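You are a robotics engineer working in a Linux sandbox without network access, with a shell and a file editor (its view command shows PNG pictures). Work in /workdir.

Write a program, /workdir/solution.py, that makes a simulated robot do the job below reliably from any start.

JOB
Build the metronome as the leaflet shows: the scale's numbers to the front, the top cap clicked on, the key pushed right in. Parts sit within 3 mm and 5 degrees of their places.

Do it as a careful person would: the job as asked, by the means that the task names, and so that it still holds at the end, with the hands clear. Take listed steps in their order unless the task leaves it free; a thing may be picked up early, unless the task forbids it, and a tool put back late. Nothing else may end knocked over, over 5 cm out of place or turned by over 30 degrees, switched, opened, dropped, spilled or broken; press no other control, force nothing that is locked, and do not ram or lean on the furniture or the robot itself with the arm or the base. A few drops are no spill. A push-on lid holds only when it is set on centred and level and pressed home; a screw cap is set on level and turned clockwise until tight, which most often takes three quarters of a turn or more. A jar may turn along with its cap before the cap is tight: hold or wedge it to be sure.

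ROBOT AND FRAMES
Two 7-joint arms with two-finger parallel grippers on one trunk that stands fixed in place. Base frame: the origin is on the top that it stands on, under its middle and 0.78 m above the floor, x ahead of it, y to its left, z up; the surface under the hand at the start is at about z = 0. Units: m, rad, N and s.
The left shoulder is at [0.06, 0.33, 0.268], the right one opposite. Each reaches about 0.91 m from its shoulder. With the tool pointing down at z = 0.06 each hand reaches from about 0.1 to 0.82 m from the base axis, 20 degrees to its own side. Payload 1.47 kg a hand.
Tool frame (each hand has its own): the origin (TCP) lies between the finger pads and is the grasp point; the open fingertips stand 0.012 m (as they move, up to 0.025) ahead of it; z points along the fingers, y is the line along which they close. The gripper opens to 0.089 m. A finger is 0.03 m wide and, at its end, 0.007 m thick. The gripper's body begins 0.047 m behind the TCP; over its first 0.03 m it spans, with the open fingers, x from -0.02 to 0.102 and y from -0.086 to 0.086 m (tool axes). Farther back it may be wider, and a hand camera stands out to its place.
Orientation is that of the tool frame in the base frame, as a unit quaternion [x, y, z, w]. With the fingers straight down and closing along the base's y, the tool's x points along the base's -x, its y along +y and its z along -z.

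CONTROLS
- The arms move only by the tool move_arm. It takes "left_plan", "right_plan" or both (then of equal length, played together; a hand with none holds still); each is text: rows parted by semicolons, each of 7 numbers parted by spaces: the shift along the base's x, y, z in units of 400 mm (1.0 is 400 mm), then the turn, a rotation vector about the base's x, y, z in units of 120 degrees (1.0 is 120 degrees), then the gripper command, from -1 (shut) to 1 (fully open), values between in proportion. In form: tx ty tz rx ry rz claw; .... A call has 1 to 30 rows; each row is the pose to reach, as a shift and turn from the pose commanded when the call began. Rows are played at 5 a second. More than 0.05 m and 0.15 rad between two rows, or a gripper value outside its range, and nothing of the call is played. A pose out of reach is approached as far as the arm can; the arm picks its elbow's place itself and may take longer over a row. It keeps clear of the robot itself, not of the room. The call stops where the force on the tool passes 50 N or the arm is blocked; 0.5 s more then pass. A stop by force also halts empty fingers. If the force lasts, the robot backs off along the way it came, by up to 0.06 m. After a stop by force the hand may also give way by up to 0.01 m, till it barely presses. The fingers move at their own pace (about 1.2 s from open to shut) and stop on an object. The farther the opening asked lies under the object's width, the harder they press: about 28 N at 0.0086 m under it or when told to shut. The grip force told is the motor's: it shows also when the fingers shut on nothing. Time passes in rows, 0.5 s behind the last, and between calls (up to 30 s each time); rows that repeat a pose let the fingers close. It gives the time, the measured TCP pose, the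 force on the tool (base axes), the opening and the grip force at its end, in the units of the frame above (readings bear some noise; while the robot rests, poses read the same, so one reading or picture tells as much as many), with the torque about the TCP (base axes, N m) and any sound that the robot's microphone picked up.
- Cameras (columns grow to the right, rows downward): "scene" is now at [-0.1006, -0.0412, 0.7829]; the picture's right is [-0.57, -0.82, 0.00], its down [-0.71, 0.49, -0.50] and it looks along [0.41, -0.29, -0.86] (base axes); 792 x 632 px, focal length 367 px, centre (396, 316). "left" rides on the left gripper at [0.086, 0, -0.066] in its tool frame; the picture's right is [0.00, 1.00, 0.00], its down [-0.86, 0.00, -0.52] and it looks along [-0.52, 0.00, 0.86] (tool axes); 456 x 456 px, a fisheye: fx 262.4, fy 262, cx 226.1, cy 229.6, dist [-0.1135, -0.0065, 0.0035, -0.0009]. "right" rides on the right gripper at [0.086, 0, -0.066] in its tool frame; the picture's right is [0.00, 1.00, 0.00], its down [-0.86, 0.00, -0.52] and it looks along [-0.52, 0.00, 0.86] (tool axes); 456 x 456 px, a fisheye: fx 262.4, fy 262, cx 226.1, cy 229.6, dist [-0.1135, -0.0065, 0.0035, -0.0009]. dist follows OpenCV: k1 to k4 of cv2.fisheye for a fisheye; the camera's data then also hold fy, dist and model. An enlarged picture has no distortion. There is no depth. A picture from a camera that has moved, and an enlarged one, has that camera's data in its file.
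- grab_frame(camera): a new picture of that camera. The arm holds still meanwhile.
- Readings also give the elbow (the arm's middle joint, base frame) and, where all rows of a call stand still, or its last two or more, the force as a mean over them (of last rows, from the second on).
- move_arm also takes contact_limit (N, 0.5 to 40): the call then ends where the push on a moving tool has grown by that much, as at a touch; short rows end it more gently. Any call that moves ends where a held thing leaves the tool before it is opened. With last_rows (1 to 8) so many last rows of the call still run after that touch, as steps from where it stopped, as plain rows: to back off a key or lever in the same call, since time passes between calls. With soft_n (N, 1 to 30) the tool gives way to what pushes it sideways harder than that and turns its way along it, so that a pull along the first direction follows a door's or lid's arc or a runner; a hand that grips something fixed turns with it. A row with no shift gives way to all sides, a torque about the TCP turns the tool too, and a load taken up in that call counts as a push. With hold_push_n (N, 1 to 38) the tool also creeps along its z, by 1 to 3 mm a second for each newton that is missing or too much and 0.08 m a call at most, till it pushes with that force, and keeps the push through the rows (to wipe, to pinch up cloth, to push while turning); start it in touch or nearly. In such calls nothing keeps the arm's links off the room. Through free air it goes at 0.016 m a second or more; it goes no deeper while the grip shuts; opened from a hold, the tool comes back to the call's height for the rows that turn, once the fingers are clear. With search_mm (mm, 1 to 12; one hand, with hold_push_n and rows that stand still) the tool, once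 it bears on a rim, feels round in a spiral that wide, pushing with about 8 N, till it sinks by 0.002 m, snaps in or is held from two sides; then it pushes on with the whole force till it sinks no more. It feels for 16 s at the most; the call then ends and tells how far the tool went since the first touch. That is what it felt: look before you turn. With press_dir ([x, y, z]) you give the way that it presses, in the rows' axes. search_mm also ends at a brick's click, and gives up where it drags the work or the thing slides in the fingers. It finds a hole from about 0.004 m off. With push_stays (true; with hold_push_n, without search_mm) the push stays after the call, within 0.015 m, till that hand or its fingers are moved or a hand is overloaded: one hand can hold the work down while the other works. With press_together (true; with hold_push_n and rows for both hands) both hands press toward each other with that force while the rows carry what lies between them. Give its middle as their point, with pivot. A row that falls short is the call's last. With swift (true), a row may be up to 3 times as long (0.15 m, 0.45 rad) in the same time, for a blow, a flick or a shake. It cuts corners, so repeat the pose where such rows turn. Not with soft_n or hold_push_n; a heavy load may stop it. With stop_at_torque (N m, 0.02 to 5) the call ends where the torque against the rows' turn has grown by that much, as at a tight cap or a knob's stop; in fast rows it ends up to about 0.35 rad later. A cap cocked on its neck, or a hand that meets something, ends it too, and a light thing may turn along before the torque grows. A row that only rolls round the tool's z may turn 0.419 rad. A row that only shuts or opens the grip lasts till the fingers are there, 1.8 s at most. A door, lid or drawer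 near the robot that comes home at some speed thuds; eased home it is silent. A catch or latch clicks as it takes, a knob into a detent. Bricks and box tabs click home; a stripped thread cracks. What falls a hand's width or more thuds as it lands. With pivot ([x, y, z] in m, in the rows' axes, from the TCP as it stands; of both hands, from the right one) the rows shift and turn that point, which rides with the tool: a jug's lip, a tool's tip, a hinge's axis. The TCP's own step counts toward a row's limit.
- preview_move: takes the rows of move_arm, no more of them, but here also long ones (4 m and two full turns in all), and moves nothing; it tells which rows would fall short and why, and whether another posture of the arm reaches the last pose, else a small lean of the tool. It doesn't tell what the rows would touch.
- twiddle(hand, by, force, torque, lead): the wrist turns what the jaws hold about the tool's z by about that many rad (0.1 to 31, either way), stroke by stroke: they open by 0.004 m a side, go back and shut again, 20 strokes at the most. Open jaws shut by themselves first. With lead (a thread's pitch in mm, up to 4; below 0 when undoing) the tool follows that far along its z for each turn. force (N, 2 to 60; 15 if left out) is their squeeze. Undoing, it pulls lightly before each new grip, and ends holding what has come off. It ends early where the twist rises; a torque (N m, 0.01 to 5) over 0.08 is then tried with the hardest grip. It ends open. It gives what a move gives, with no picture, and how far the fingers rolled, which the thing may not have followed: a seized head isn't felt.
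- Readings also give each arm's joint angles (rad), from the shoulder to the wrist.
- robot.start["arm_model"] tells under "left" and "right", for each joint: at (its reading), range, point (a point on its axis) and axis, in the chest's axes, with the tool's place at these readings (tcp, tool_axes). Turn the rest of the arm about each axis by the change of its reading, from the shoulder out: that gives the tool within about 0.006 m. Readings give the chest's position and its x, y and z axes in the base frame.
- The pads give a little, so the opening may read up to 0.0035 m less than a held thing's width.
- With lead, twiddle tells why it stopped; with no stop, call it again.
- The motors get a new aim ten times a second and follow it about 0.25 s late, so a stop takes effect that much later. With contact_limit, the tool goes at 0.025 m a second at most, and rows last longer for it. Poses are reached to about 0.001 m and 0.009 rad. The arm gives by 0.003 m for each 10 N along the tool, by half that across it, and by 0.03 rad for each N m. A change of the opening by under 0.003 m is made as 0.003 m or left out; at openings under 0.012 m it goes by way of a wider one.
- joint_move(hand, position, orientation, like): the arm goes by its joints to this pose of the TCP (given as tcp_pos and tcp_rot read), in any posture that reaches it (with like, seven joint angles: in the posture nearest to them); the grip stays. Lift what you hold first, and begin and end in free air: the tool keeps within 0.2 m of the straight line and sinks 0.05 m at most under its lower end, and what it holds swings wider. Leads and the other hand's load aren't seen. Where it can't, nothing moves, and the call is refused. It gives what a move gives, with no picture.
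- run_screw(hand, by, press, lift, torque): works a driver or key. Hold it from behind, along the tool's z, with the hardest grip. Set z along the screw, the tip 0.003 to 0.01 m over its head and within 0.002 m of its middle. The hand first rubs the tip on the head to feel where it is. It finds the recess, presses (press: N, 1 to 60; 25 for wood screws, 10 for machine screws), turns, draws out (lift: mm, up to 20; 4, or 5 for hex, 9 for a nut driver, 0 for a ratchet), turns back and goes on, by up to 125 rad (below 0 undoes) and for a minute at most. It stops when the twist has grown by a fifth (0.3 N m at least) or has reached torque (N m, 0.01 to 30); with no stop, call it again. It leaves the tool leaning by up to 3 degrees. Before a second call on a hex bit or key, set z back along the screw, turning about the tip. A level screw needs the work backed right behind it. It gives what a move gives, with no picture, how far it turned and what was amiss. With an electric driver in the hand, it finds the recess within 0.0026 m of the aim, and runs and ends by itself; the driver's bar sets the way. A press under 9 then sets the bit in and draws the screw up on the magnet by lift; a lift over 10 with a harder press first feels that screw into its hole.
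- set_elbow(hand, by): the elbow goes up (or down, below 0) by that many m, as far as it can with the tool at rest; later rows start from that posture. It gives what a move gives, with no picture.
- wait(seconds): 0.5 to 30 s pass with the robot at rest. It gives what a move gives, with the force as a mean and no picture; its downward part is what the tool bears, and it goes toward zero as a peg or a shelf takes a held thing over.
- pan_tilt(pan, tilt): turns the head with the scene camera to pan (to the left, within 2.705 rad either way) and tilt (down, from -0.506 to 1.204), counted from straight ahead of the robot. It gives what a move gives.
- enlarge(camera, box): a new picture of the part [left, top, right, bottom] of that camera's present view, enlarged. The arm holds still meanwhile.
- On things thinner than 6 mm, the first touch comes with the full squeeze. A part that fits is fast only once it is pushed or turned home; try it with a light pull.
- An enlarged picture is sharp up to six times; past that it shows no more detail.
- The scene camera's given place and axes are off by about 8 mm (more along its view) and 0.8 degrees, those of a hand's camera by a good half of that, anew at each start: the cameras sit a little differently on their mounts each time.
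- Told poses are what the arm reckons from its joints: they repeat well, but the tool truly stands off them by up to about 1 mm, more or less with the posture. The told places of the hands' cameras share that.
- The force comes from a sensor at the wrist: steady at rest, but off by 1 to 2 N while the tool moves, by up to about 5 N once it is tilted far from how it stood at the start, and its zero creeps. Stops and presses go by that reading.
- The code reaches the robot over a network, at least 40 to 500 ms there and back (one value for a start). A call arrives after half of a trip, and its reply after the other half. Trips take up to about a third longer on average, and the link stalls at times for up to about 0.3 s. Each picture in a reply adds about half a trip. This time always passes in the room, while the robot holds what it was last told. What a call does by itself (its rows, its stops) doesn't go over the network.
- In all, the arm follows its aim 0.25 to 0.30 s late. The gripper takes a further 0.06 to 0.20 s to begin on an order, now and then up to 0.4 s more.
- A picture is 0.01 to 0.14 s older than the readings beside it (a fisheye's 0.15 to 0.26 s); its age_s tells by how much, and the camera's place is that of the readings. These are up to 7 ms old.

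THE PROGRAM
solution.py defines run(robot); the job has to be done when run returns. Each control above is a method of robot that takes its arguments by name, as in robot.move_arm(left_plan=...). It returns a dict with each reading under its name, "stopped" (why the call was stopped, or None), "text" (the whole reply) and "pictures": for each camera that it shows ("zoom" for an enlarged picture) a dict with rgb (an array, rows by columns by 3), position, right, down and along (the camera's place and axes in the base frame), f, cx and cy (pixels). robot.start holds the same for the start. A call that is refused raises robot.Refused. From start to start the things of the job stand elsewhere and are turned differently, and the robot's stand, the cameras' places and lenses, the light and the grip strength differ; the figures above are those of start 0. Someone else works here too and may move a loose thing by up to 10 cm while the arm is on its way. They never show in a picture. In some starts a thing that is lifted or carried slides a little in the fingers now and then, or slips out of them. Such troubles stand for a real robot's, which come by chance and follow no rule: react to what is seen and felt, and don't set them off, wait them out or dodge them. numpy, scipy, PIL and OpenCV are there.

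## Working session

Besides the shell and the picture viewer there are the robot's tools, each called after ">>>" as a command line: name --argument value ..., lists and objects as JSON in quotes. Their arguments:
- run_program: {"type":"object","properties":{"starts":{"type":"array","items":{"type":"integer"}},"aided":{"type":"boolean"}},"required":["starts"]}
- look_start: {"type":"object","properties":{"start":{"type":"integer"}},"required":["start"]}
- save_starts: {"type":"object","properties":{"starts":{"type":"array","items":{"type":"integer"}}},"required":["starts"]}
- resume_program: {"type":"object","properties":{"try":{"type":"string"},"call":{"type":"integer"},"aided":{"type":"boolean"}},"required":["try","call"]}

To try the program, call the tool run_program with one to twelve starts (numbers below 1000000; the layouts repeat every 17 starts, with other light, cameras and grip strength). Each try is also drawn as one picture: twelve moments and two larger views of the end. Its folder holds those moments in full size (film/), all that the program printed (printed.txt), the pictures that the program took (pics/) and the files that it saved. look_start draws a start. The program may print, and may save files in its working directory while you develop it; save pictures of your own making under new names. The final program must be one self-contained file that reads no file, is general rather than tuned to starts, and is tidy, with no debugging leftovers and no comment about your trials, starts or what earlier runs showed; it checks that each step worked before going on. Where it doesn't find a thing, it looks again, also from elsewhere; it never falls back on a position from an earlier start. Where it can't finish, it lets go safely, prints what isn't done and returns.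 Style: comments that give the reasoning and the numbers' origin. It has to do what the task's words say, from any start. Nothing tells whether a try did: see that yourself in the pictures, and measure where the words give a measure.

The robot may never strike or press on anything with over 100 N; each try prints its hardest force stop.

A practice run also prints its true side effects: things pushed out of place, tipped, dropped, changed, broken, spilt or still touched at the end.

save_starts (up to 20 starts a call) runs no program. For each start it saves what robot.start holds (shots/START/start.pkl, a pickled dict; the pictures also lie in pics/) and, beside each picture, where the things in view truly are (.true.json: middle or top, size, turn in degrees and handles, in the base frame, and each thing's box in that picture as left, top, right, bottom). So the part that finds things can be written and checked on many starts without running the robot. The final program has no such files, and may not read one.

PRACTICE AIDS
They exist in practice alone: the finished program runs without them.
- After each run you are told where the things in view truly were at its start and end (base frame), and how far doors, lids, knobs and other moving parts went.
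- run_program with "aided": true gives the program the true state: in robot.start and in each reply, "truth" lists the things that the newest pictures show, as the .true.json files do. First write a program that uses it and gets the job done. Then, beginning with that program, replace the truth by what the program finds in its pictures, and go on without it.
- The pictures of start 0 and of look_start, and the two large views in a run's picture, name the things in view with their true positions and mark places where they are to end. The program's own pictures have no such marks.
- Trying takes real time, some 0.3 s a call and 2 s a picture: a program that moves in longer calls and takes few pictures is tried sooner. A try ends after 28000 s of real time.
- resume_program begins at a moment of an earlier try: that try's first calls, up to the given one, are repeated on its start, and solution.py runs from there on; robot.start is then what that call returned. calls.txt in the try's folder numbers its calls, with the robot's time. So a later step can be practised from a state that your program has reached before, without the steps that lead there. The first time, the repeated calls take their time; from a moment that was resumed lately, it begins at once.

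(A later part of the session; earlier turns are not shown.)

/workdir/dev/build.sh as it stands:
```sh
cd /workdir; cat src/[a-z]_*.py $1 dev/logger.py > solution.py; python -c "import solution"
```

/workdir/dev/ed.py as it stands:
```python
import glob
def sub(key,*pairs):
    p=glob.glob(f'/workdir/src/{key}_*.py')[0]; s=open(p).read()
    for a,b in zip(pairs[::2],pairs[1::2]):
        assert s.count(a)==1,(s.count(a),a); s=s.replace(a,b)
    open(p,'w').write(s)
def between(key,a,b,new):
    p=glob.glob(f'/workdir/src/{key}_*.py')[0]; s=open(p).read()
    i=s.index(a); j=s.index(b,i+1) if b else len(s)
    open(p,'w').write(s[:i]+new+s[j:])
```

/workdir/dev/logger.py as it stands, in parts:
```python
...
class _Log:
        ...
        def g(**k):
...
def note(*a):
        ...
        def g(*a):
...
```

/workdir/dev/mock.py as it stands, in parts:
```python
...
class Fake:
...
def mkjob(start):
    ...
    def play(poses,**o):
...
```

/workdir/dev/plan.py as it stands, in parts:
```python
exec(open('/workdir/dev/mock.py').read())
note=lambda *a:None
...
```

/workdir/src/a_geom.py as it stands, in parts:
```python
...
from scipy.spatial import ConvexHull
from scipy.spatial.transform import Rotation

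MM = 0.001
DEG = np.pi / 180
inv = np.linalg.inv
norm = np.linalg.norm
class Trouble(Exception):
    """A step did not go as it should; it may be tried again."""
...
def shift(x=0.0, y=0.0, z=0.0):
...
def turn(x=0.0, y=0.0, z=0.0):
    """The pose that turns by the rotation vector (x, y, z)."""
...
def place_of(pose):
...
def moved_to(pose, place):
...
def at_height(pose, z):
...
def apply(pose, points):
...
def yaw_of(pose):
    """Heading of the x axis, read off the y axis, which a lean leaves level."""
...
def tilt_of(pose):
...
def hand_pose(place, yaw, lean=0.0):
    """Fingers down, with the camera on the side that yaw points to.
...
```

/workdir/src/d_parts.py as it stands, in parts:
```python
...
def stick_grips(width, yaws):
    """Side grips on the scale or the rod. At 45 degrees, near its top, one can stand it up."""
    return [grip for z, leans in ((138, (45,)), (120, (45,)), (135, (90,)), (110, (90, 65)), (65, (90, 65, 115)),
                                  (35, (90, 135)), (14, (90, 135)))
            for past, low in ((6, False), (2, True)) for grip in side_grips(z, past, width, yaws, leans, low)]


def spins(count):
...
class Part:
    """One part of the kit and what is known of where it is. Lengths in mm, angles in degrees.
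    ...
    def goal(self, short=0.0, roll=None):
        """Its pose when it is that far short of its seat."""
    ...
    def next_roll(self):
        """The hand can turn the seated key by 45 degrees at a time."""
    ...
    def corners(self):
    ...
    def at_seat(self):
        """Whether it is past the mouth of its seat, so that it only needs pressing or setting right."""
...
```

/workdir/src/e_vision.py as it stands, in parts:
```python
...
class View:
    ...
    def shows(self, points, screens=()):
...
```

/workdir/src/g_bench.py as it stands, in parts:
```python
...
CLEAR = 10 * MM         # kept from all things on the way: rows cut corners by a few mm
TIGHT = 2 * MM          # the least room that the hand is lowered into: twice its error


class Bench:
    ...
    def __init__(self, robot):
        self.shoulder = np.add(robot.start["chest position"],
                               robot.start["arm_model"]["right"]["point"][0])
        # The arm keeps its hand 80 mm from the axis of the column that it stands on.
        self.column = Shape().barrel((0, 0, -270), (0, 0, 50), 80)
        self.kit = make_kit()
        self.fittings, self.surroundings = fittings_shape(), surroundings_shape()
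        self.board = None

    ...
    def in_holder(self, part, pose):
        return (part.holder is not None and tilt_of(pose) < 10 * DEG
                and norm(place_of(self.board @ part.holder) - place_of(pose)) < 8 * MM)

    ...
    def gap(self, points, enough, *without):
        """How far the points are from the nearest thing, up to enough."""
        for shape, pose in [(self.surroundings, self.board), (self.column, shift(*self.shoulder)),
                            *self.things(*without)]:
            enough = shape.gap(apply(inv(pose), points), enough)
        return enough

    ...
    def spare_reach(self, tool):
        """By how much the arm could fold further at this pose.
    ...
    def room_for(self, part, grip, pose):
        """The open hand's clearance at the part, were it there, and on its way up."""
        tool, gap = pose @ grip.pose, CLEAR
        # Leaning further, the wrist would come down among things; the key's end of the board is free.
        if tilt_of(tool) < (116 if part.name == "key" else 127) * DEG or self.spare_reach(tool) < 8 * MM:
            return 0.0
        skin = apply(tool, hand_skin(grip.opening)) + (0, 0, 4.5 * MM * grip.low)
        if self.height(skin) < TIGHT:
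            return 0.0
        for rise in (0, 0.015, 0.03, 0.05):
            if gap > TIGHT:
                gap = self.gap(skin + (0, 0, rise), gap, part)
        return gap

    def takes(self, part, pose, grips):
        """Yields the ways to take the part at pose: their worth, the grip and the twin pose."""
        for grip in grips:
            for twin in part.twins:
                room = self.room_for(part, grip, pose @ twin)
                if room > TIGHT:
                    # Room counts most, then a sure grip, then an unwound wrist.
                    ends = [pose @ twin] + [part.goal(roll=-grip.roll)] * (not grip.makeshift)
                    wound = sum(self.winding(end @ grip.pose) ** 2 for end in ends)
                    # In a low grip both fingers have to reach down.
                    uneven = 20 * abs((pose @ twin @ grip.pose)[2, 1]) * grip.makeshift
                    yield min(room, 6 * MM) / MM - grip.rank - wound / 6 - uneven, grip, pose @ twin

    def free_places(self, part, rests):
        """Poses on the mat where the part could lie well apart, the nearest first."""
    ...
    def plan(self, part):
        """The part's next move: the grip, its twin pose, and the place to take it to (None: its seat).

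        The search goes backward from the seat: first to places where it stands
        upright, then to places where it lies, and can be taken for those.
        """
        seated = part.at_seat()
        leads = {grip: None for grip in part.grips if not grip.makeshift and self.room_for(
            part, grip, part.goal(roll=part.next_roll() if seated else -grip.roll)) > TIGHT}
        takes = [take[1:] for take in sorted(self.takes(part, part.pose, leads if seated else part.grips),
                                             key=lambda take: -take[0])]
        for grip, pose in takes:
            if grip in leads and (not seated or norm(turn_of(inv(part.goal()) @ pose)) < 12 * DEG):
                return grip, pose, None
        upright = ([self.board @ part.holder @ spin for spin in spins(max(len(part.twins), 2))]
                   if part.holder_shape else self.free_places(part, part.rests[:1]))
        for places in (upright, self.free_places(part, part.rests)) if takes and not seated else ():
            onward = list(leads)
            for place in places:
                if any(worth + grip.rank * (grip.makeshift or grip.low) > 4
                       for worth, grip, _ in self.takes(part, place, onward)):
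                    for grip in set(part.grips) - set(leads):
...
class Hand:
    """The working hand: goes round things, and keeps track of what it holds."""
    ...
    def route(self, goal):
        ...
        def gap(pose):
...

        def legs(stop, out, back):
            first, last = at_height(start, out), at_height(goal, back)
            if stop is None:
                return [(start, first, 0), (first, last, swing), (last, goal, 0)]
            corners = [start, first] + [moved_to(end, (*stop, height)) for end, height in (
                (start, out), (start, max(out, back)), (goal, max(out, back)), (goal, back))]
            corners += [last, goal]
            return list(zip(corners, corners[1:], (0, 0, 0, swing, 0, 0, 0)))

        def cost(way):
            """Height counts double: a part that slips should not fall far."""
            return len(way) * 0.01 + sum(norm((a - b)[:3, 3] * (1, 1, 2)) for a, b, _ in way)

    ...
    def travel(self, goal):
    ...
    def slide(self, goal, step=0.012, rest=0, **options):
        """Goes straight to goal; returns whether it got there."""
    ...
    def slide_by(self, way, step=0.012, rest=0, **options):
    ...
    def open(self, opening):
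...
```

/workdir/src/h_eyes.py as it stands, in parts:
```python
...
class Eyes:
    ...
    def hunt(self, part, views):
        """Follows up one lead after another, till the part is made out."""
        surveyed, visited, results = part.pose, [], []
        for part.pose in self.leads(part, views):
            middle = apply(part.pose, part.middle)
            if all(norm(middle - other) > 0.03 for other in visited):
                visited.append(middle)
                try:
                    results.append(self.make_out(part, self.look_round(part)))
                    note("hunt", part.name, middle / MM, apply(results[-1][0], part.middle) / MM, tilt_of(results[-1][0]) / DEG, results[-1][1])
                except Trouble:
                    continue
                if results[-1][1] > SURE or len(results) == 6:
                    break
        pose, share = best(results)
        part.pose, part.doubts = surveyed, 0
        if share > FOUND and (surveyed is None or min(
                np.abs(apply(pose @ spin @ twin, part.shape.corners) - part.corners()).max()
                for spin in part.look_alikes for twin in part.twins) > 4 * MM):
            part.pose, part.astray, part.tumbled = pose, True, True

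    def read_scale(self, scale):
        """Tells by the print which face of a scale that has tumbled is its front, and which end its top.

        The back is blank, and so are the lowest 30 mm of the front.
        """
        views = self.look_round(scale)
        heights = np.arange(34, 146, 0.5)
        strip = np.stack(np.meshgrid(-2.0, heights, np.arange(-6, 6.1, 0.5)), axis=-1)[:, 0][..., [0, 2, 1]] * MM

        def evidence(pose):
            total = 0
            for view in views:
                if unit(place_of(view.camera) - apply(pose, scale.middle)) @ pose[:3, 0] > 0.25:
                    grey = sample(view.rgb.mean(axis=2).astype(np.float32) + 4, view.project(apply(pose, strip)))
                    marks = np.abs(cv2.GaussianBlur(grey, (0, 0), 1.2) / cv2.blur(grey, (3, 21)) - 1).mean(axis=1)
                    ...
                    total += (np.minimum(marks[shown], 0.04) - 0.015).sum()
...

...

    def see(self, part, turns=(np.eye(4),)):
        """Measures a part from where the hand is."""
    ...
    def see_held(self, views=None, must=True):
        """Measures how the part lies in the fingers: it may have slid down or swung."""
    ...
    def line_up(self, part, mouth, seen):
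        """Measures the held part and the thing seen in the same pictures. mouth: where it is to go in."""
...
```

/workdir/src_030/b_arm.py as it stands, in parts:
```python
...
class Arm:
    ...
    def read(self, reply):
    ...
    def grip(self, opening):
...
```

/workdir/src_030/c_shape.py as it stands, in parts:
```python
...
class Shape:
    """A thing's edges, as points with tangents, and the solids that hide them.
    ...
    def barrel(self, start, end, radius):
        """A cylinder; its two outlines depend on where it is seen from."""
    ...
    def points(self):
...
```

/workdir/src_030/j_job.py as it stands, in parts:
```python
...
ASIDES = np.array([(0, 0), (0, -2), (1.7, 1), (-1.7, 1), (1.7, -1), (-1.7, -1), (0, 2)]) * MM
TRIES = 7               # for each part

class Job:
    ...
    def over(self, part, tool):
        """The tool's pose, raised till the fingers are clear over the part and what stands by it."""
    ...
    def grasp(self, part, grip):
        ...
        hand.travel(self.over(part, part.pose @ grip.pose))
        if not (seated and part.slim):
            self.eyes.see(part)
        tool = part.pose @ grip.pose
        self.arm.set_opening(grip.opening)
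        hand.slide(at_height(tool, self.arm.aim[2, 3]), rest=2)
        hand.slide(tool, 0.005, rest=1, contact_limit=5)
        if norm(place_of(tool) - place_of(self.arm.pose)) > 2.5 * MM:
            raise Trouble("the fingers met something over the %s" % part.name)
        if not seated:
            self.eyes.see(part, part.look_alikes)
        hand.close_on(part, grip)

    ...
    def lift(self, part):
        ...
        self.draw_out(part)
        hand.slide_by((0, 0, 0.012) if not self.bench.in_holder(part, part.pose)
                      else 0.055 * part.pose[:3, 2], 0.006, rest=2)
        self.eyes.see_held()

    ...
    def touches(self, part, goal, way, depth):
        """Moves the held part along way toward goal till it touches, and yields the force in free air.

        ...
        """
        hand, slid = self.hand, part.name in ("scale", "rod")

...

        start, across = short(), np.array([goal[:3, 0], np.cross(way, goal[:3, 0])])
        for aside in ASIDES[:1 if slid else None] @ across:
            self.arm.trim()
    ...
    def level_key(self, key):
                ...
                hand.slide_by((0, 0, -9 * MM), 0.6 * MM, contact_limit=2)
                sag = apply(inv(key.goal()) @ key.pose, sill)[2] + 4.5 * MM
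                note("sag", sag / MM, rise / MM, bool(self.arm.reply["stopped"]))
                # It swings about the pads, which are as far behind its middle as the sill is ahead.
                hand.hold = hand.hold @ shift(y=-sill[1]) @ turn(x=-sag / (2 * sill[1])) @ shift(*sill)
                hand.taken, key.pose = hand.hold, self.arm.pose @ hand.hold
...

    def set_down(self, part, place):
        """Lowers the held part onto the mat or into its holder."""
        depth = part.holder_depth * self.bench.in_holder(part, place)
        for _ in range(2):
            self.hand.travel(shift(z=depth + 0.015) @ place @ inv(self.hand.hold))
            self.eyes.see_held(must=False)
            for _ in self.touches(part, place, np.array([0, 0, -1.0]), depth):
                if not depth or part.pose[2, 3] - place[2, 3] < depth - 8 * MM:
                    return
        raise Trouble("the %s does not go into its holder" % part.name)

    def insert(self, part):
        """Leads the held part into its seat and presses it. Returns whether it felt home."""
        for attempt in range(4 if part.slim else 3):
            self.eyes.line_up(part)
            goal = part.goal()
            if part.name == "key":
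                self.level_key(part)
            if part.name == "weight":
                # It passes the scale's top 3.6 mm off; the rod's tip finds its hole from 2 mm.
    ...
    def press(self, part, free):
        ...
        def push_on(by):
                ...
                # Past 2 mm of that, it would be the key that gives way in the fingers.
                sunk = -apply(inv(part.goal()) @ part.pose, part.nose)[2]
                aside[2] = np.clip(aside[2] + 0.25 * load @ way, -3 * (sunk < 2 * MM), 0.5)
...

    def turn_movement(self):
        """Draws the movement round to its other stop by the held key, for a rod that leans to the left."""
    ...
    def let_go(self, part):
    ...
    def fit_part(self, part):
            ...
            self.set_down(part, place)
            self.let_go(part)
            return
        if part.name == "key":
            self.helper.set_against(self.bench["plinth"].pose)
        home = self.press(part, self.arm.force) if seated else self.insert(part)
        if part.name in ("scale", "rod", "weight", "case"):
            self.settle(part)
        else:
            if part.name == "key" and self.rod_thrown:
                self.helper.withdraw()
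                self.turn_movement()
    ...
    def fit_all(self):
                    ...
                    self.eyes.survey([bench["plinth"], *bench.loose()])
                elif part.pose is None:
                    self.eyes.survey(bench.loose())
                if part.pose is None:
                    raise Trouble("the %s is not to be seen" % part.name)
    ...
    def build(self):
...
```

```bash
cd /workdir; cat > /tmp/e.py <<'E'
exec(open('/workdir/dev/ed.py').read())
sub('h','''        heights = np.arange(34, 146, 0.5)
        strip = np.stack(np.meshgrid(-2.0, heights, np.arange(-6, 6.1, 0.5)), axis=-1)[:, 0][..., [0, 2, 1]] * MM
''','''        strip = np.array([[(-2, y, z) for y in np.arange(-6, 6.1, 0.5)] for z in np.arange(34, 146, 0.5)]) * MM
''','@ pose[:3, 0] > 0.25:','@ pose[:3, 0] < -0.25:',
'''(surveyed is None or min(
                np.abs(apply(pose @ spin @ twin, part.shape.corners) - part.corners()).max()
                for spin in part.look_alikes for twin in part.twins) > 4 * MM):''','''(surveyed is None or cdist(
                apply(pose, part.shape.corners), part.corners()).min(axis=1).max() > 4 * MM):''')
sub('a','from scipy.spatial.transform','from scipy.spatial.distance import cdist\nfrom scipy.spatial.transform')
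sub('j','TRIES = 7 ','TRIES = 12','''        if not (seated and part.slim):
            self.eyes.see(part)
        tool = part.pose @ grip.pose''','''        if not (part.astray or seated and part.slim):
            self.eyes.see(part)
        tool = part.pose @ grip.pose''',
'''        hand.slide(tool, 0.005, rest=1, contact_limit=5)
        if norm(place_of(tool) - place_of(self.arm.pose)) > 2.5 * MM:
            raise Trouble("the fingers met something over the %s" % part.name)
        if not seated:
''','''        if not grip.low or seated:
            hand.slide(tool, 0.005, rest=1, contact_limit=5)
        elif hand.slide(shift(z=5 * MM) @ tool, 0.005, rest=1, contact_limit=5):
            if not hand.slide(shift(z=-1.5 * MM) @ tool, 0.5 * MM, contact_limit=2):
                hand.slide(at_height(self.arm.aim, self.arm.pose[2, 3] + 0.3 * MM))
        note("down", inv(tool) @ self.arm.pose, self.arm.force) if part.astray else None
        if norm(place_of(tool) - place_of(self.arm.pose)) > 2.5 * MM:
            raise Trouble("the fingers met something over the %s" % part.name)
        if not (part.astray or seated):
''',
'''        hand.slide_by((0, 0, 0.012) if not self.bench.in_holder(part, part.pose)
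                      else 0.055 * part.pose[:3, 2], 0.006, rest=2)
        self.eyes.see_held()''','''        if self.bench.in_holder(part, part.pose):
            hand.slide_by(0.055 * part.pose[:3, 2] * np.sign(part.pose[2, 2]), 0.006, rest=2)
        else:
            hand.slide_by((0, 0, 0.03 if part.astray else 0.012), 0.006, rest=2)
        self.eyes.see_held(must=not hand.grip.makeshift)
        part.astray = False''',
'hand, slid = self.hand, part.name in ("scale", "rod")','hand, stick = self.hand, part.name in ("scale", "rod")\n        slid = stick and not hand.grip.makeshift',
'for aside in ASIDES[:1 if slid else None] @ across:','for aside in ASIDES[:1 if slid else None] @ across * (0.45 if stick else 1):',
'''                sag = apply(inv(key.goal()) @ key.pose, sill)[2] + 4.5 * MM''','''                sag = apply(key.pose - key.goal(), sill)[2] + 4.5 * MM''',
'''                hand.hold = hand.hold @ shift(y=-sill[1]) @ turn(x=-sag / (2 * sill[1])) @ shift(*sill)''',
'''                swing = turn(*key.pose[0, :3] * -sag / (2 * sill[1]))
                hand.hold = hand.hold @ shift(y=-sill[1]) @ swing @ shift(*sill)''',
'sunk = -apply(inv(part.goal()) @ part.pose, part.nose)[2]','sunk = apply(part.goal() - part.pose, part.nose)[2]',
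'''            self.eyes.line_up(part)
''','''            mouth = part.goal(part.depth)
            self.hand.travel(mouth @ part.hover @ inv(self.hand.hold))
            self.eyes.line_up(part, mouth, part.base)
''',
'''        seated = part.at_seat()
        grip, part.pose, place = self.bench.plan(part)
''','''        seated = part.at_seat()
        if part.name == "scale" and part.tumbled and not seated:
            self.eyes.read_scale(part)
        grip, part.pose, place = self.bench.plan(part)
        if not seated:
            part.roll = -grip.roll
        grip.rank += part.astray        # should it fail, another one is tried next
''',
'''            self.let_go(part)
            return
''','''            self.let_go(part)
            if self.bench.in_holder(part, place):
                part.pose, part.last_held = place, None
            elif tilt_of(place) > DEG:
                part.pose, part.last_held = None, place
            return
''',
'''            if part.name == "key" and self.rod_thrown:
''','''            if part.roll and home:
                self.roll_key(part)
            elif part.name == "key" and self.rod_thrown:
''',
'''    def turn_movement(self):''','''    def roll_key(self, key):
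        """Turns the seated key toward the upright wing that the leaflet shows."""
        angles, key.roll = np.linspace(0, key.next_roll() - key.roll, 16), key.next_roll()
        self.hand.play([key.pose @ turn(y=angle) @ inv(key.pose) @ self.arm.aim for angle in angles])
        note("rolled", key.roll / DEG, self.arm.force)

    def turn_movement(self):''',
'''                if part.pose is None:
                    raise''','''                if part.pose is None:
                    part.tries += 3
                    raise''')
between('j','    def set_down(','    def insert(','''    def set_down(self, part, place):
        """Lowers the held part onto the mat or into its holder."""
        into_holder = part.holder_shape and self.bench.in_holder(part, place)
        depth = part.holder_shape.corners[:, 2].max() if into_holder else 0
        for _ in range(4):
            self.hand.travel(shift(z=depth + 0.015) @ place @ inv(self.hand.hold))
            if into_holder:
                holder = Part("holder", part.holder_shape)
                holder.pose = shift(*place_of(place)) @ turn(z=yaw_of(place))
                self.eyes.line_up(part, shift(z=depth) @ place, holder)
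                place = holder.pose
            else:
                self.eyes.see_held(must=False)
            for _ in self.touches(part, place, np.array([0, 0, -1.0]), depth):
                if not depth or part.pose[2, 3] - place[2, 3] < depth - 8 * MM:
                    return
        raise Trouble("the %s does not go into its holder" % part.name)

''')
sub('g','''        return (part.holder is not None and tilt_of(pose) < 10 * DEG
                and norm(place_of(self.board @ part.holder) - place_of(pose)) < 8 * MM)''','''        """Whether the part is in its holder at this pose, either way up."""
        return (part.holder is not None and np.sin(tilt_of(pose)) < 10 * DEG
                and norm(apply(self.board @ part.holder - pose, part.middle)) < 8 * MM)''')
E
python /tmp/e.py; cat > /tmp/p.py <<'E'
exec(open('/workdir/dev/mock.py').read())
rng=np.random.default_rng(int(sys.argv[1]))
for name in sys.argv[2:]:
  for k in range(5):
    j=mkjob(int(rng.integers(17))); b=j.bench; p=b[name]
    for q in b.kit[1:b.kit.index(p)]: q.fitted=True; q.pose=q.goal()
    while 1:
        rest=p.rests[-1-k%len(p.rests)] if name in('scale','rod','key') else p.rests[1+k%(len(p.rests)-1)]
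        pose=b.board@shift(rng.uniform(-.07,.07),rng.uniform(.08,.25)*(-1 if name in('cap','key') else 1))@turn(z=rng.uniform(0,7))@rest
        if b.gap(apply(pose,p.shape.points()),0.01,p)>0: break
    p.pose=pose; out=[]; t=time.time()
    try:
        for _ in range(4):
            g,p.pose,place=b.plan(p)
            if not p.at_seat(): p.roll=-g.roll
            j.hand.part=None; j.arm.asked=j.arm.opening=0.05; j.hand.travel(j.over(p,p.pose@g.pose))
            out.append('%s%d'%(np.round(g.kind[0]).astype(int),g.kind[1])+('L' if g.low else '')+' t%d'%(180-tilt_of(p.pose@g.pose)/DEG))
            j.arm.play([shift(z=0.03)@p.pose@g.pose]); h=j.hand; h.part,h.width,h.hold=p,g.width,inv(g.pose); j.arm.asked=g.width
            if place is None:
                h.travel(p.goal(p.depth)@p.hover@g.pose); out.append('seat')
                if p.roll: p.roll=p.next_roll(); p.pose=p.goal()
                if not p.roll: break
                continue
            h.travel(shift(z=0.04)@place@g.pose)
            out.append('->%s t%d/%d |'%((apply(inv(b.board)@place,p.middle)[:2]/MM).round(),tilt_of(place)/DEG,180-tilt_of(place@g.pose)/DEG))
            p.pose=place if tilt_of(place)>60*DEG or tilt_of(place)<DEG else shift(*apply(place,p.middle)[:2],0.008)@turn(z=yaw_of(place))
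    except Trouble as e: out.append(str(e))
    print(name,(apply(inv(b.board)@pose,p.middle)[:2]/MM).round(),'t%d'%(tilt_of(pose)/DEG),*out,'%.0fs'%(time.time()-t),flush=True)
E
(OMP_NUM_THREADS=1 timeout 550 python /tmp/p.py 0 scale rod key > /tmp/o1 2>&1 & OMP_NUM_THREADS=1 timeout 550 python /tmp/p.py 1 weight cap movement > /tmp/o2 2>&1; wait; cat /tmp/o1 /tmp/o2)
```

```text
scale [-16. 250.] t90 [ 0 -6 65]-90 t0 ->[-40. 260.] t90/0 | [  0  -2 138]45L t45 there is no clear way for the hand 9s
scale [-38. 186.] t90 the hand can't get at the scale 3s
scale [-62. 137.] t90 [  0  -6 135]90 t0 ->[-40. 180.] t90/0 | [  0  -2 138]-45L t45 ->[ 47. 134.] t0/45 | [  0   0 112]0 t0 seat 29s
scale [-63. 149.] t90 the hand can't get at the scale 3s
scale [-42. 240.] t90 there is no clear way for the hand 33s
rod [-55. 187.] t90 [  2   0 135]90L t0 ->[-40. 220.] t90/0 | [  2   0 138]45L t45 there is no clear way for the hand 16s
rod [ -6. 209.] t90 [  2   0 135]90L t0 ->[-10. 220.] t90/0 | [  2   0 138]45L t45 ->[ 41. 205.] t0/45 | [  0   0 114]0 t0 seat 23s
rod [-54. 204.] t90 [  2   0 135]90L t0 ->[-40. 220.] t90/0 | [  2   0 138]45L t45 there is no clear way for the hand 12s
rod [-68. 227.] t90 [ 2  0 65]90L t0 ->[-40. 180.] t90/0 | [  2   0 138]45L t45 ->[ 41. 205.] t0/45 | [  0   0 114]0 t0 seat 15s
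rod [-37. 216.] t90 [  2   0 110]90L t0 ->[-40. 220.] t90/0 | [  2   0 138]45L t45 ->[ 41. 205.] t0/45 | [  0   0 114]0 t0 seat 16s
key [   5. -155.] t0 the hand can't get at the key 11s
key [ -64. -204.] t90 [ 0 18 -2]0L t0 ->[ -40. -180.] t90/0 | [  0 -32  -2]45L t45 seat [  0 -25   1]45 t59 seat 3s
key [ 31. -83.] t0 the hand can't get at the key 0s
key [   2. -238.] t90 [  0 -27  -2]0L t0 ->[  20. -220.] t90/0 | [  0 -32  -2]45L t45 seat [  0 -25   1]45 t59 seat 3s
key [ -61. -139.] t0 the hand can't get at the key 0s
weight [ 63. 105.] t90 the hand can't get at the weight 0s
weight [-26. 152.] t90 [ 3  0 12]75 t15 ->[-40. 140.] t30/45 | [0 0 8]0 t0 seat 11s
weight [ 7. 85.] t90 [ 3  0 12]75 t15 ->[-10. 100.] t30/45 | [0 0 8]0 t0 seat 14s
weight [  5. 136.] t90 [ 3  0 12]75 t15 ->[-10. 140.] t30/45 | [0 0 8]0 t0 seat 7s
weight [ -7. 103.] t90 the hand can't get at the weight 101s
cap [ -42. -125.] t140 [3 0 9]100 t39 ->[ -40. -140.] t50/50 | [ 0  0 13]0 t0 seat 6s
cap [  -2. -247.] t180 [-3  0 12]-180 t0 ->[ -10. -220.] t140/40 | [3 0 9]100 t39 ->[ -10. -220.] t50/50 | [ 0  0 13]0 t0 seat 57s
cap [  31. -172.] t139 the hand can't get at the cap 1s
cap [  17. -212.] t180 [ 3  0 12]160 t20 ->[  20. -220.] t140/20 | [-3  0  9]-90 t50 ->[ -10. -220.] t45/45 | [ 0  0 13]0 t0 seat 46s
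cap [  49. -181.] t139 the hand can't get at the cap 1s
movement [  1. 167.] t90 the hand can't get at the movement 1s
movement [-49. 219.] t90 [ 0 -5  7]-85 t5 ->[-40. 260.] t40/45 | [-2  0  9]-6 t6 seat 11s
movement [-43. 216.] t93 [3 0 9]-85 t8 ->[-40. 220.] t40/45 | [-2  0  9]-6 t6 seat 6s
movement [-59. 225.] t128 the hand can't get at the movement 0s
movement [ -4. 127.] t90 the hand can't get at the movement 0s
```

```bash
cd /workdir; cat > /tmp/q.py <<'E'
exec(open('/workdir/dev/mock.py').read())
for st in (0,2,3,4):
  j=mkjob(st); b=j.bench
  for name in ('scale','rod'):
    p=b[name]
    for q in b.kit[1:b.kit.index(p)]: q.fitted=True; q.pose=q.goal()
    H=b.board@p.holder
    G=[g for g in p.grips if g.makeshift and abs(g.kind[1])==45 and g.low and g.kind[0][2]==138]
    print(st,name,'weight',(apply(inv(b.board),place_of(b['weight'].pose))[:2]/MM).round())
    for g in G:
        print('   ',g.width,g.kind[1],round(yaw_of(g.pose)/DEG),' '.join('%d/%d'%(b.room_for(p,g,H@s)/MM,b.room_for(p,g,shift(z=.045)@H@s)/MM) for s in spins(2 if name=='scale' else 12)))
    on=[g for g in G if any(b.room_for(p,g,H@s)>0.004 for s in spins(2 if name=='scale' else 12))]
    out=[]
    for pl in b.free_places(p,[p.rests[0]]):
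        w=max([w+g.rank for w,g,_ in b.takes(p,pl,on)],default=0)
        if w: out.append('%d,%d,%d:%.1f'%(*(apply(inv(b.board)@pl,p.middle)[:2]/MM).round(),np.arctan2(pl[1,2],pl[0,2])/DEG,w))
    print('    ',len(out),*out[:12])
E
timeout 550 python /tmp/q.py
```

```text
0 scale weight [-38. 163.]
    0.018000000000000002 -45 0 -73/-73 0/0
    0.018000000000000002 -45 180 0/0 -73/-73
    0.018000000000000002 45 0 0/0 -73/-73
    0.018000000000000002 45 180 -73/-73 0/0
    0.004 -45 -90 10/10 -32/-35
    0.004 -45 90 -32/-35 10/10
    0.004 45 -90 -32/-35 10/10
    0.004 45 90 10/10 -32/-35
     0
0 rod weight [-38. 163.]
    0.0045000000000000005 -45 0 -67/-67 -39/-52 -50/-70 -10/-31 1/-2 10/10 10/10 0/0 0/0 10/10 -2/10 -39/-39
    0.0045000000000000005 45 0 10/10 0/0 0/0 10/10 10/10 -39/-39 -67/-67 -39/-52 -50/-70 -10/-31 1/-2 10/10
     18 -10,220,90:5.9 -10,180,90:5.1 20,260,-149:0.8 -10,260,59:-1.3 -10,260,90:5.9 -10,260,180:5.9 -10,260,-149:0.8 -10,260,-90:-0.6 -40,220,59:6.0 -40,220,119:5.8 20,300,150:5.7 20,300,-149:6.0
2 scale weight [-34. 105.]
    0.018000000000000002 -45 0 -73/-73 0/0
    0.018000000000000002 -45 180 0/0 -73/-73
    0.018000000000000002 45 0 0/0 -73/-73
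    0.018000000000000002 45 180 -73/-73 0/0
    0.004 -45 -90 10/10 -32/-35
    0.004 -45 90 -32/-35 10/10
    0.004 45 -90 -32/-35 10/10
    0.004 45 90 10/10 -32/-35
     0
2 rod weight [-34. 105.]
    0.0045000000000000005 -45 0 -67/-67 -39/-52 -50/-70 -10/-31 1/-2 10/10 0/0 0/0 0/0 10/10 -2/10 -39/-39
    0.0045000000000000005 45 0 0/0 0/0 0/0 10/10 10/10 -39/-39 -67/-67 -39/-52 -50/-70 -10/-31 1/-2 10/10
     20 -10,220,59:-0.7 -10,220,90:5.9 -10,260,59:-1.4 -10,260,90:5.9 -10,260,180:5.9 -10,260,-90:-0.7 -40,220,59:6.0 -40,220,90:5.9 -40,220,119:5.8 -40,220,-59:5.6 -40,180,59:-0.5 -40,180,119:5.7
3 scale weight [-48. 229.]
    0.018000000000000002 -45 0 -73/-73 0/0
    0.018000000000000002 -45 180 0/0 -73/-73
    0.018000000000000002 45 0 0/0 -73/-73
    0.018000000000000002 45 180 -73/-73 0/0
    0.004 -45 -90 10/10 -32/-35
    0.004 -45 90 -32/-35 10/10
    0.004 45 -90 -32/-35 10/10
    0.004 45 90 10/10 -32/-35
     0
3 rod weight [-48. 229.]
    0.0045000000000000005 -45 0 -67/-67 -39/-52 -50/-70 -10/-31 1/-2 10/10 0/0 0/0 0/0 10/10 -2/10 -39/-39
    0.0045000000000000005 45 0 0/0 0/0 0/0 10/10 10/10 -39/-39 -67/-67 -39/-52 -50/-70 -10/-31 1/-2 10/10
     13 -10,220,59:-0.6 -10,220,90:5.9 -10,220,-90:3.8 -10,180,59:-0.5 -10,180,90:5.2 -10,260,90:5.9 -10,260,180:0.7 -10,260,-90:-0.7 -40,180,59:-4.2 20,300,150:5.7 -40,140,59:-0.6 -10,300,150:5.7
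4 scale weight [ -7. 220.]
    0.018000000000000002 -45 0 -73/-73 0/0
    0.018000000000000002 -45 180 0/0 -73/-73
    0.018000000000000002 45 0 0/0 -73/-73
    0.018000000000000002 45 180 -73/-73 0/0
    0.004 -45 -90 10/10 -32/-35
    0.004 -45 90 -32/-35 10/10
    0.004 45 -90 -32/-35 10/10
    0.004 45 90 10/10 -32/-35
     0
4 rod weight [ -7. 220.]
    0.0045000000000000005 -45 0 -67/-67 -39/-52 -50/-70 -10/-31 1/-2 10/10 10/10 0/0 0/0 10/10 -2/10 -39/-39
    0.0045000000000000005 45 0 10/10 0/0 0/0 10/10 10/10 -39/-39 -67/-67 -39/-52 -50/-70 -10/-31 1/-2 10/10
     13 -10,260,180:5.9 -10,260,-149:0.8 -40,220,90:5.9 -40,220,119:5.8 -40,180,90:5.0 -40,180,119:5.8 20,300,150:5.7 20,300,-149:6.0 -40,260,59:6.0 -40,260,90:5.9 -10,300,150:5.6 -10,300,180:5.8
```

```bash
cd /workdir; cat > /tmp/e.py <<'E'
exec(open('/workdir/dev/ed.py').read())
sub('d','''At 45 degrees, near its top, one can stand it up."""
    return [grip for z, leans in ((138, (45,)), (120, (45,)), (135, (90,)), (110, (90, 65)), (65, (90, 65, 115)),
                                  (35, (90, 135)), (14, (90, 135)))''','''The first ones, which lean along it, can stand it up."""
    return [grip for z, leans in ((138, (45, 35, 28, 25)), (120, (45,)), (135, (90,)), (110, (90, 65)),
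                                  (65, (90, 65, 115)), (35, (90, 135)), (12, (90, 135, 152, 155)))''')
sub('g','''        # Leaning further, the wrist would come down among things; the key's end of the board is free.
        if tilt_of(tool) < (116 if part.name == "key" else 127) * DEG or self.spare_reach(tool) < 8 * MM:''','''        if np.pi - tilt_of(tool) > MOST_LEAN or self.spare_reach(tool) < 8 * MM:''',
'''twice its error
''','''twice its error
MOST_LEAN = 66 * DEG    # of the hand: any further, and its cable socket would touch the mat
''',
'''                    yield min(room, 6 * MM) / MM - grip.rank - wound / 6 - uneven, grip, pose @ twin''','''                    yield min(room, 6 * MM) / MM - grip.rank - wound / 6 - awkward, grip, pose @ twin''',
'''                    # In a low grip both fingers have to reach down.
                    uneven = 20 * abs((pose @ twin @ grip.pose)[2, 1]) * grip.makeshift
''','''                    # On a fallen part both fingers should reach down alike, with the wrist well up.
                    _, uneven, down = np.abs((pose @ twin @ grip.pose)[2, :3])
                    awkward = (10 * uneven + 2 * max(0.7 - down, 0)) * grip.makeshift
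''',
'''            corners = [start, first] + [moved_to(end, (*stop, height)) for end, height in (
                (start, out), (start, max(out, back)), (goal, max(out, back)), (goal, back))]
            corners += [last, goal]
            return list(zip(corners, corners[1:], (0, 0, 0, swing, 0, 0, 0)))''','''            top = max(out, back)
            corners = [start, first] + [moved_to(end, (*stop, height)) for end, height in (
                (start, out), (start, top), (plumb[0], top), (plumb[1], top), (goal, top), (goal, back))]
            corners += [last, goal]
            return list(zip(corners, corners[1:], (0, 0, 0, 0, swing, 0, 0, 0, 0)))''',
'''        def legs(stop''','''        plumb = [hand_pose((0, 0, 0), yaw_of(end)) for end in (start, goal)]

        def legs(stop''','len(way) * 0.01','len(way) * 0.007')
E
python /tmp/e.py; (OMP_NUM_THREADS=1 timeout 550 python /tmp/p.py 0 scale scale > /tmp/o1 2>&1 & OMP_NUM_THREADS=1 timeout 550 python /tmp/p.py 1 rod rod > /tmp/o2 2>&1; wait; cat /tmp/o1 /tmp/o2)
```

```text
scale [-16. 250.] t90 [ 0 -6 65]-90 t0 ->[-10. 260.] t90/0 | [  0  -2 110]-65L t25 ->[ 47. 134.] t0/65 | [  0   0 112]0 t0 seat 24s
scale [-38. 186.] t90 [ 2  0 65]90L t0 ->[-10. 260.] t90/0 | [  2   0 138]-28L t61 ->[ 47. 134.] t0/28 | [  0   0 112]0 t0 seat 13s
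scale [-62. 137.] t90 [  0  -2 110]65L t25 ->[ 47. 134.] t0/65 | [  0   0 112]0 t0 seat 7s
scale [-63. 149.] t90 [  2   0 138]-28L t62 ->[ 47. 134.] t0/28 | [  0   0 112]0 t0 seat 7s
scale [-42. 240.] t90 there is no clear way for the hand 46s
scale [ -8. 242.] t90 [  0  -2 138]45L t45 ->[ 47. 134.] t0/45 | [  0   0 112]0 t0 seat 9s
scale [ 17. 249.] t90 [ 2  0 35]90L t0 ->[-40. 260.] t90/0 | [  2   0 138]-28L t61 ->[ 47. 134.] t0/28 | [  0   0 112]0 t0 seat 11s
scale [ -6. 209.] t90 [  0  -2 138]45L t45 ->[ 47. 134.] t0/45 | [  0   0 112]0 t0 seat 8s
scale [ 30. 238.] t90 [ 2  0 12]90L t0 ->[-10. 220.] t90/0 | [  2   0 138]-28L t61 ->[ 47. 134.] t0/28 | [  0   0 112]0 t0 seat 14s
scale [-68. 227.] t90 [  0  -2 138]-45L t45 ->[ 47. 134.] t0/45 | [  0   0 112]0 t0 seat 11s
rod [-13. 173.] t90 [ 2  0 65]90L t0 ->[-10. 180.] t90/0 | [ -2   0 138]-45L t45 ->[ 41. 205.] t0/45 | [  0   0 114]0 t0 seat 27s
rod [-51. 149.] t90 [ -2   0 138]-45L t45 ->[ 41. 205.] t0/45 | [  0   0 114]0 t0 seat 19s
rod [ 17. 212.] t90 [  2   0 135]90L t0 ->[-10. 220.] t90/0 | [ 2  0 65]65L t25 ->[ 41. 205.] t0/65 | [  0   0 114]0 t0 seat 27s
rod [ 26. 214.] t90 [ -2   0 138]-45L t46 ->[ 41. 205.] t0/45 | [  0   0 114]0 t0 seat 22s
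rod [-43.  94.] t90 [ 2  0 65]65L t25 ->[ 41. 205.] t0/65 | [  0   0 114]0 t0 seat 16s
rod [-40. 189.] t90 [ -2   0 110]-65L t25 ->[ 41. 205.] t0/65 | there is no clear way for the hand 20s
rod [-49. 162.] t90 [ 2  0 65]65L t25 ->[ 42. 205.] t0/65 | [  0   0 114]0 t0 seat 14s
rod [-11. 180.] t90 [ 2  0 65]90L t0 ->[-10. 180.] t90/0 | [ -2   0 138]-45L t45 ->[ 41. 205.] t0/45 | [  0   0 114]0 t0 seat 17s
rod [ 22. 122.] t90 [ 2  0 35]90L t0 ->[-10. 180.] t90/0 | [ -2   0 138]-45L t45 ->[ 41. 205.] t0/45 | [  0   0 114]0 t0 seat 18s
rod [-17. 203.] t90 [ -2   0 110]-65L t25 ->[ 41. 205.] t0/65 | there is no clear way for the hand 14s
```

```bash
cd /workdir; cat > /tmp/e.py <<'E'
exec(open('/workdir/dev/ed.py').read())
sub('d','(110, (90, 65)),','(110, (90, 70)),','(65, (90, 65, 115))','(65, (90, 70, 110))')
sub('g','''        # The arm keeps its hand 80 mm from the axis of the column that it stands on.
        self.column = Shape().barrel((0, 0, -270), (0, 0, 50), 80)
''','''        # The arm keeps its hand 80 mm from the axes of the arms' columns and of the head's post.
        self.trunk, (x, y, z) = Shape().barrel((0, 0, 0), (0, 0, 800), 80), self.shoulder / MM
        for side in (y, -y):
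            self.trunk.barrel((x, side, 0), (x, side, z + 50), 80)
''','(self.column, shift(*self.shoulder)),\n                            *self.things','(self.trunk, np.eye(4)), *self.things')
E
python /tmp/e.py; cat > dev/x_slip.py <<'E'
_rng=np.random.default_rng(); _close=Hand.close_on
_todo=list(_rng.choice(WHICH,HOWMANY,replace=False))
def _cl(s,part,grip):
    _close(s,part,grip); DROP['left']=None
    if part.name in _todo:
        _todo.remove(part.name); DROP['left']=_rng.uniform(0.035,{'scale':0.15,'key':0.17,'rod':0.22,'movement':0.15}.get(part.name,0.3))
Hand.close_on=_cl
E
cat > dev/slip.sh <<'E'
# usage: slip.sh "scale rod" howmany
cd /workdir; (cat dev/x_drop.py; echo "WHICH='$1'.split(); HOWMANY=$2"; cat dev/x_slip.py) > /tmp/x.py; sh dev/build.sh /tmp/x.py
E
sh dev/slip.sh "scale rod key weight cap" 2
```

```text
(no output)
```

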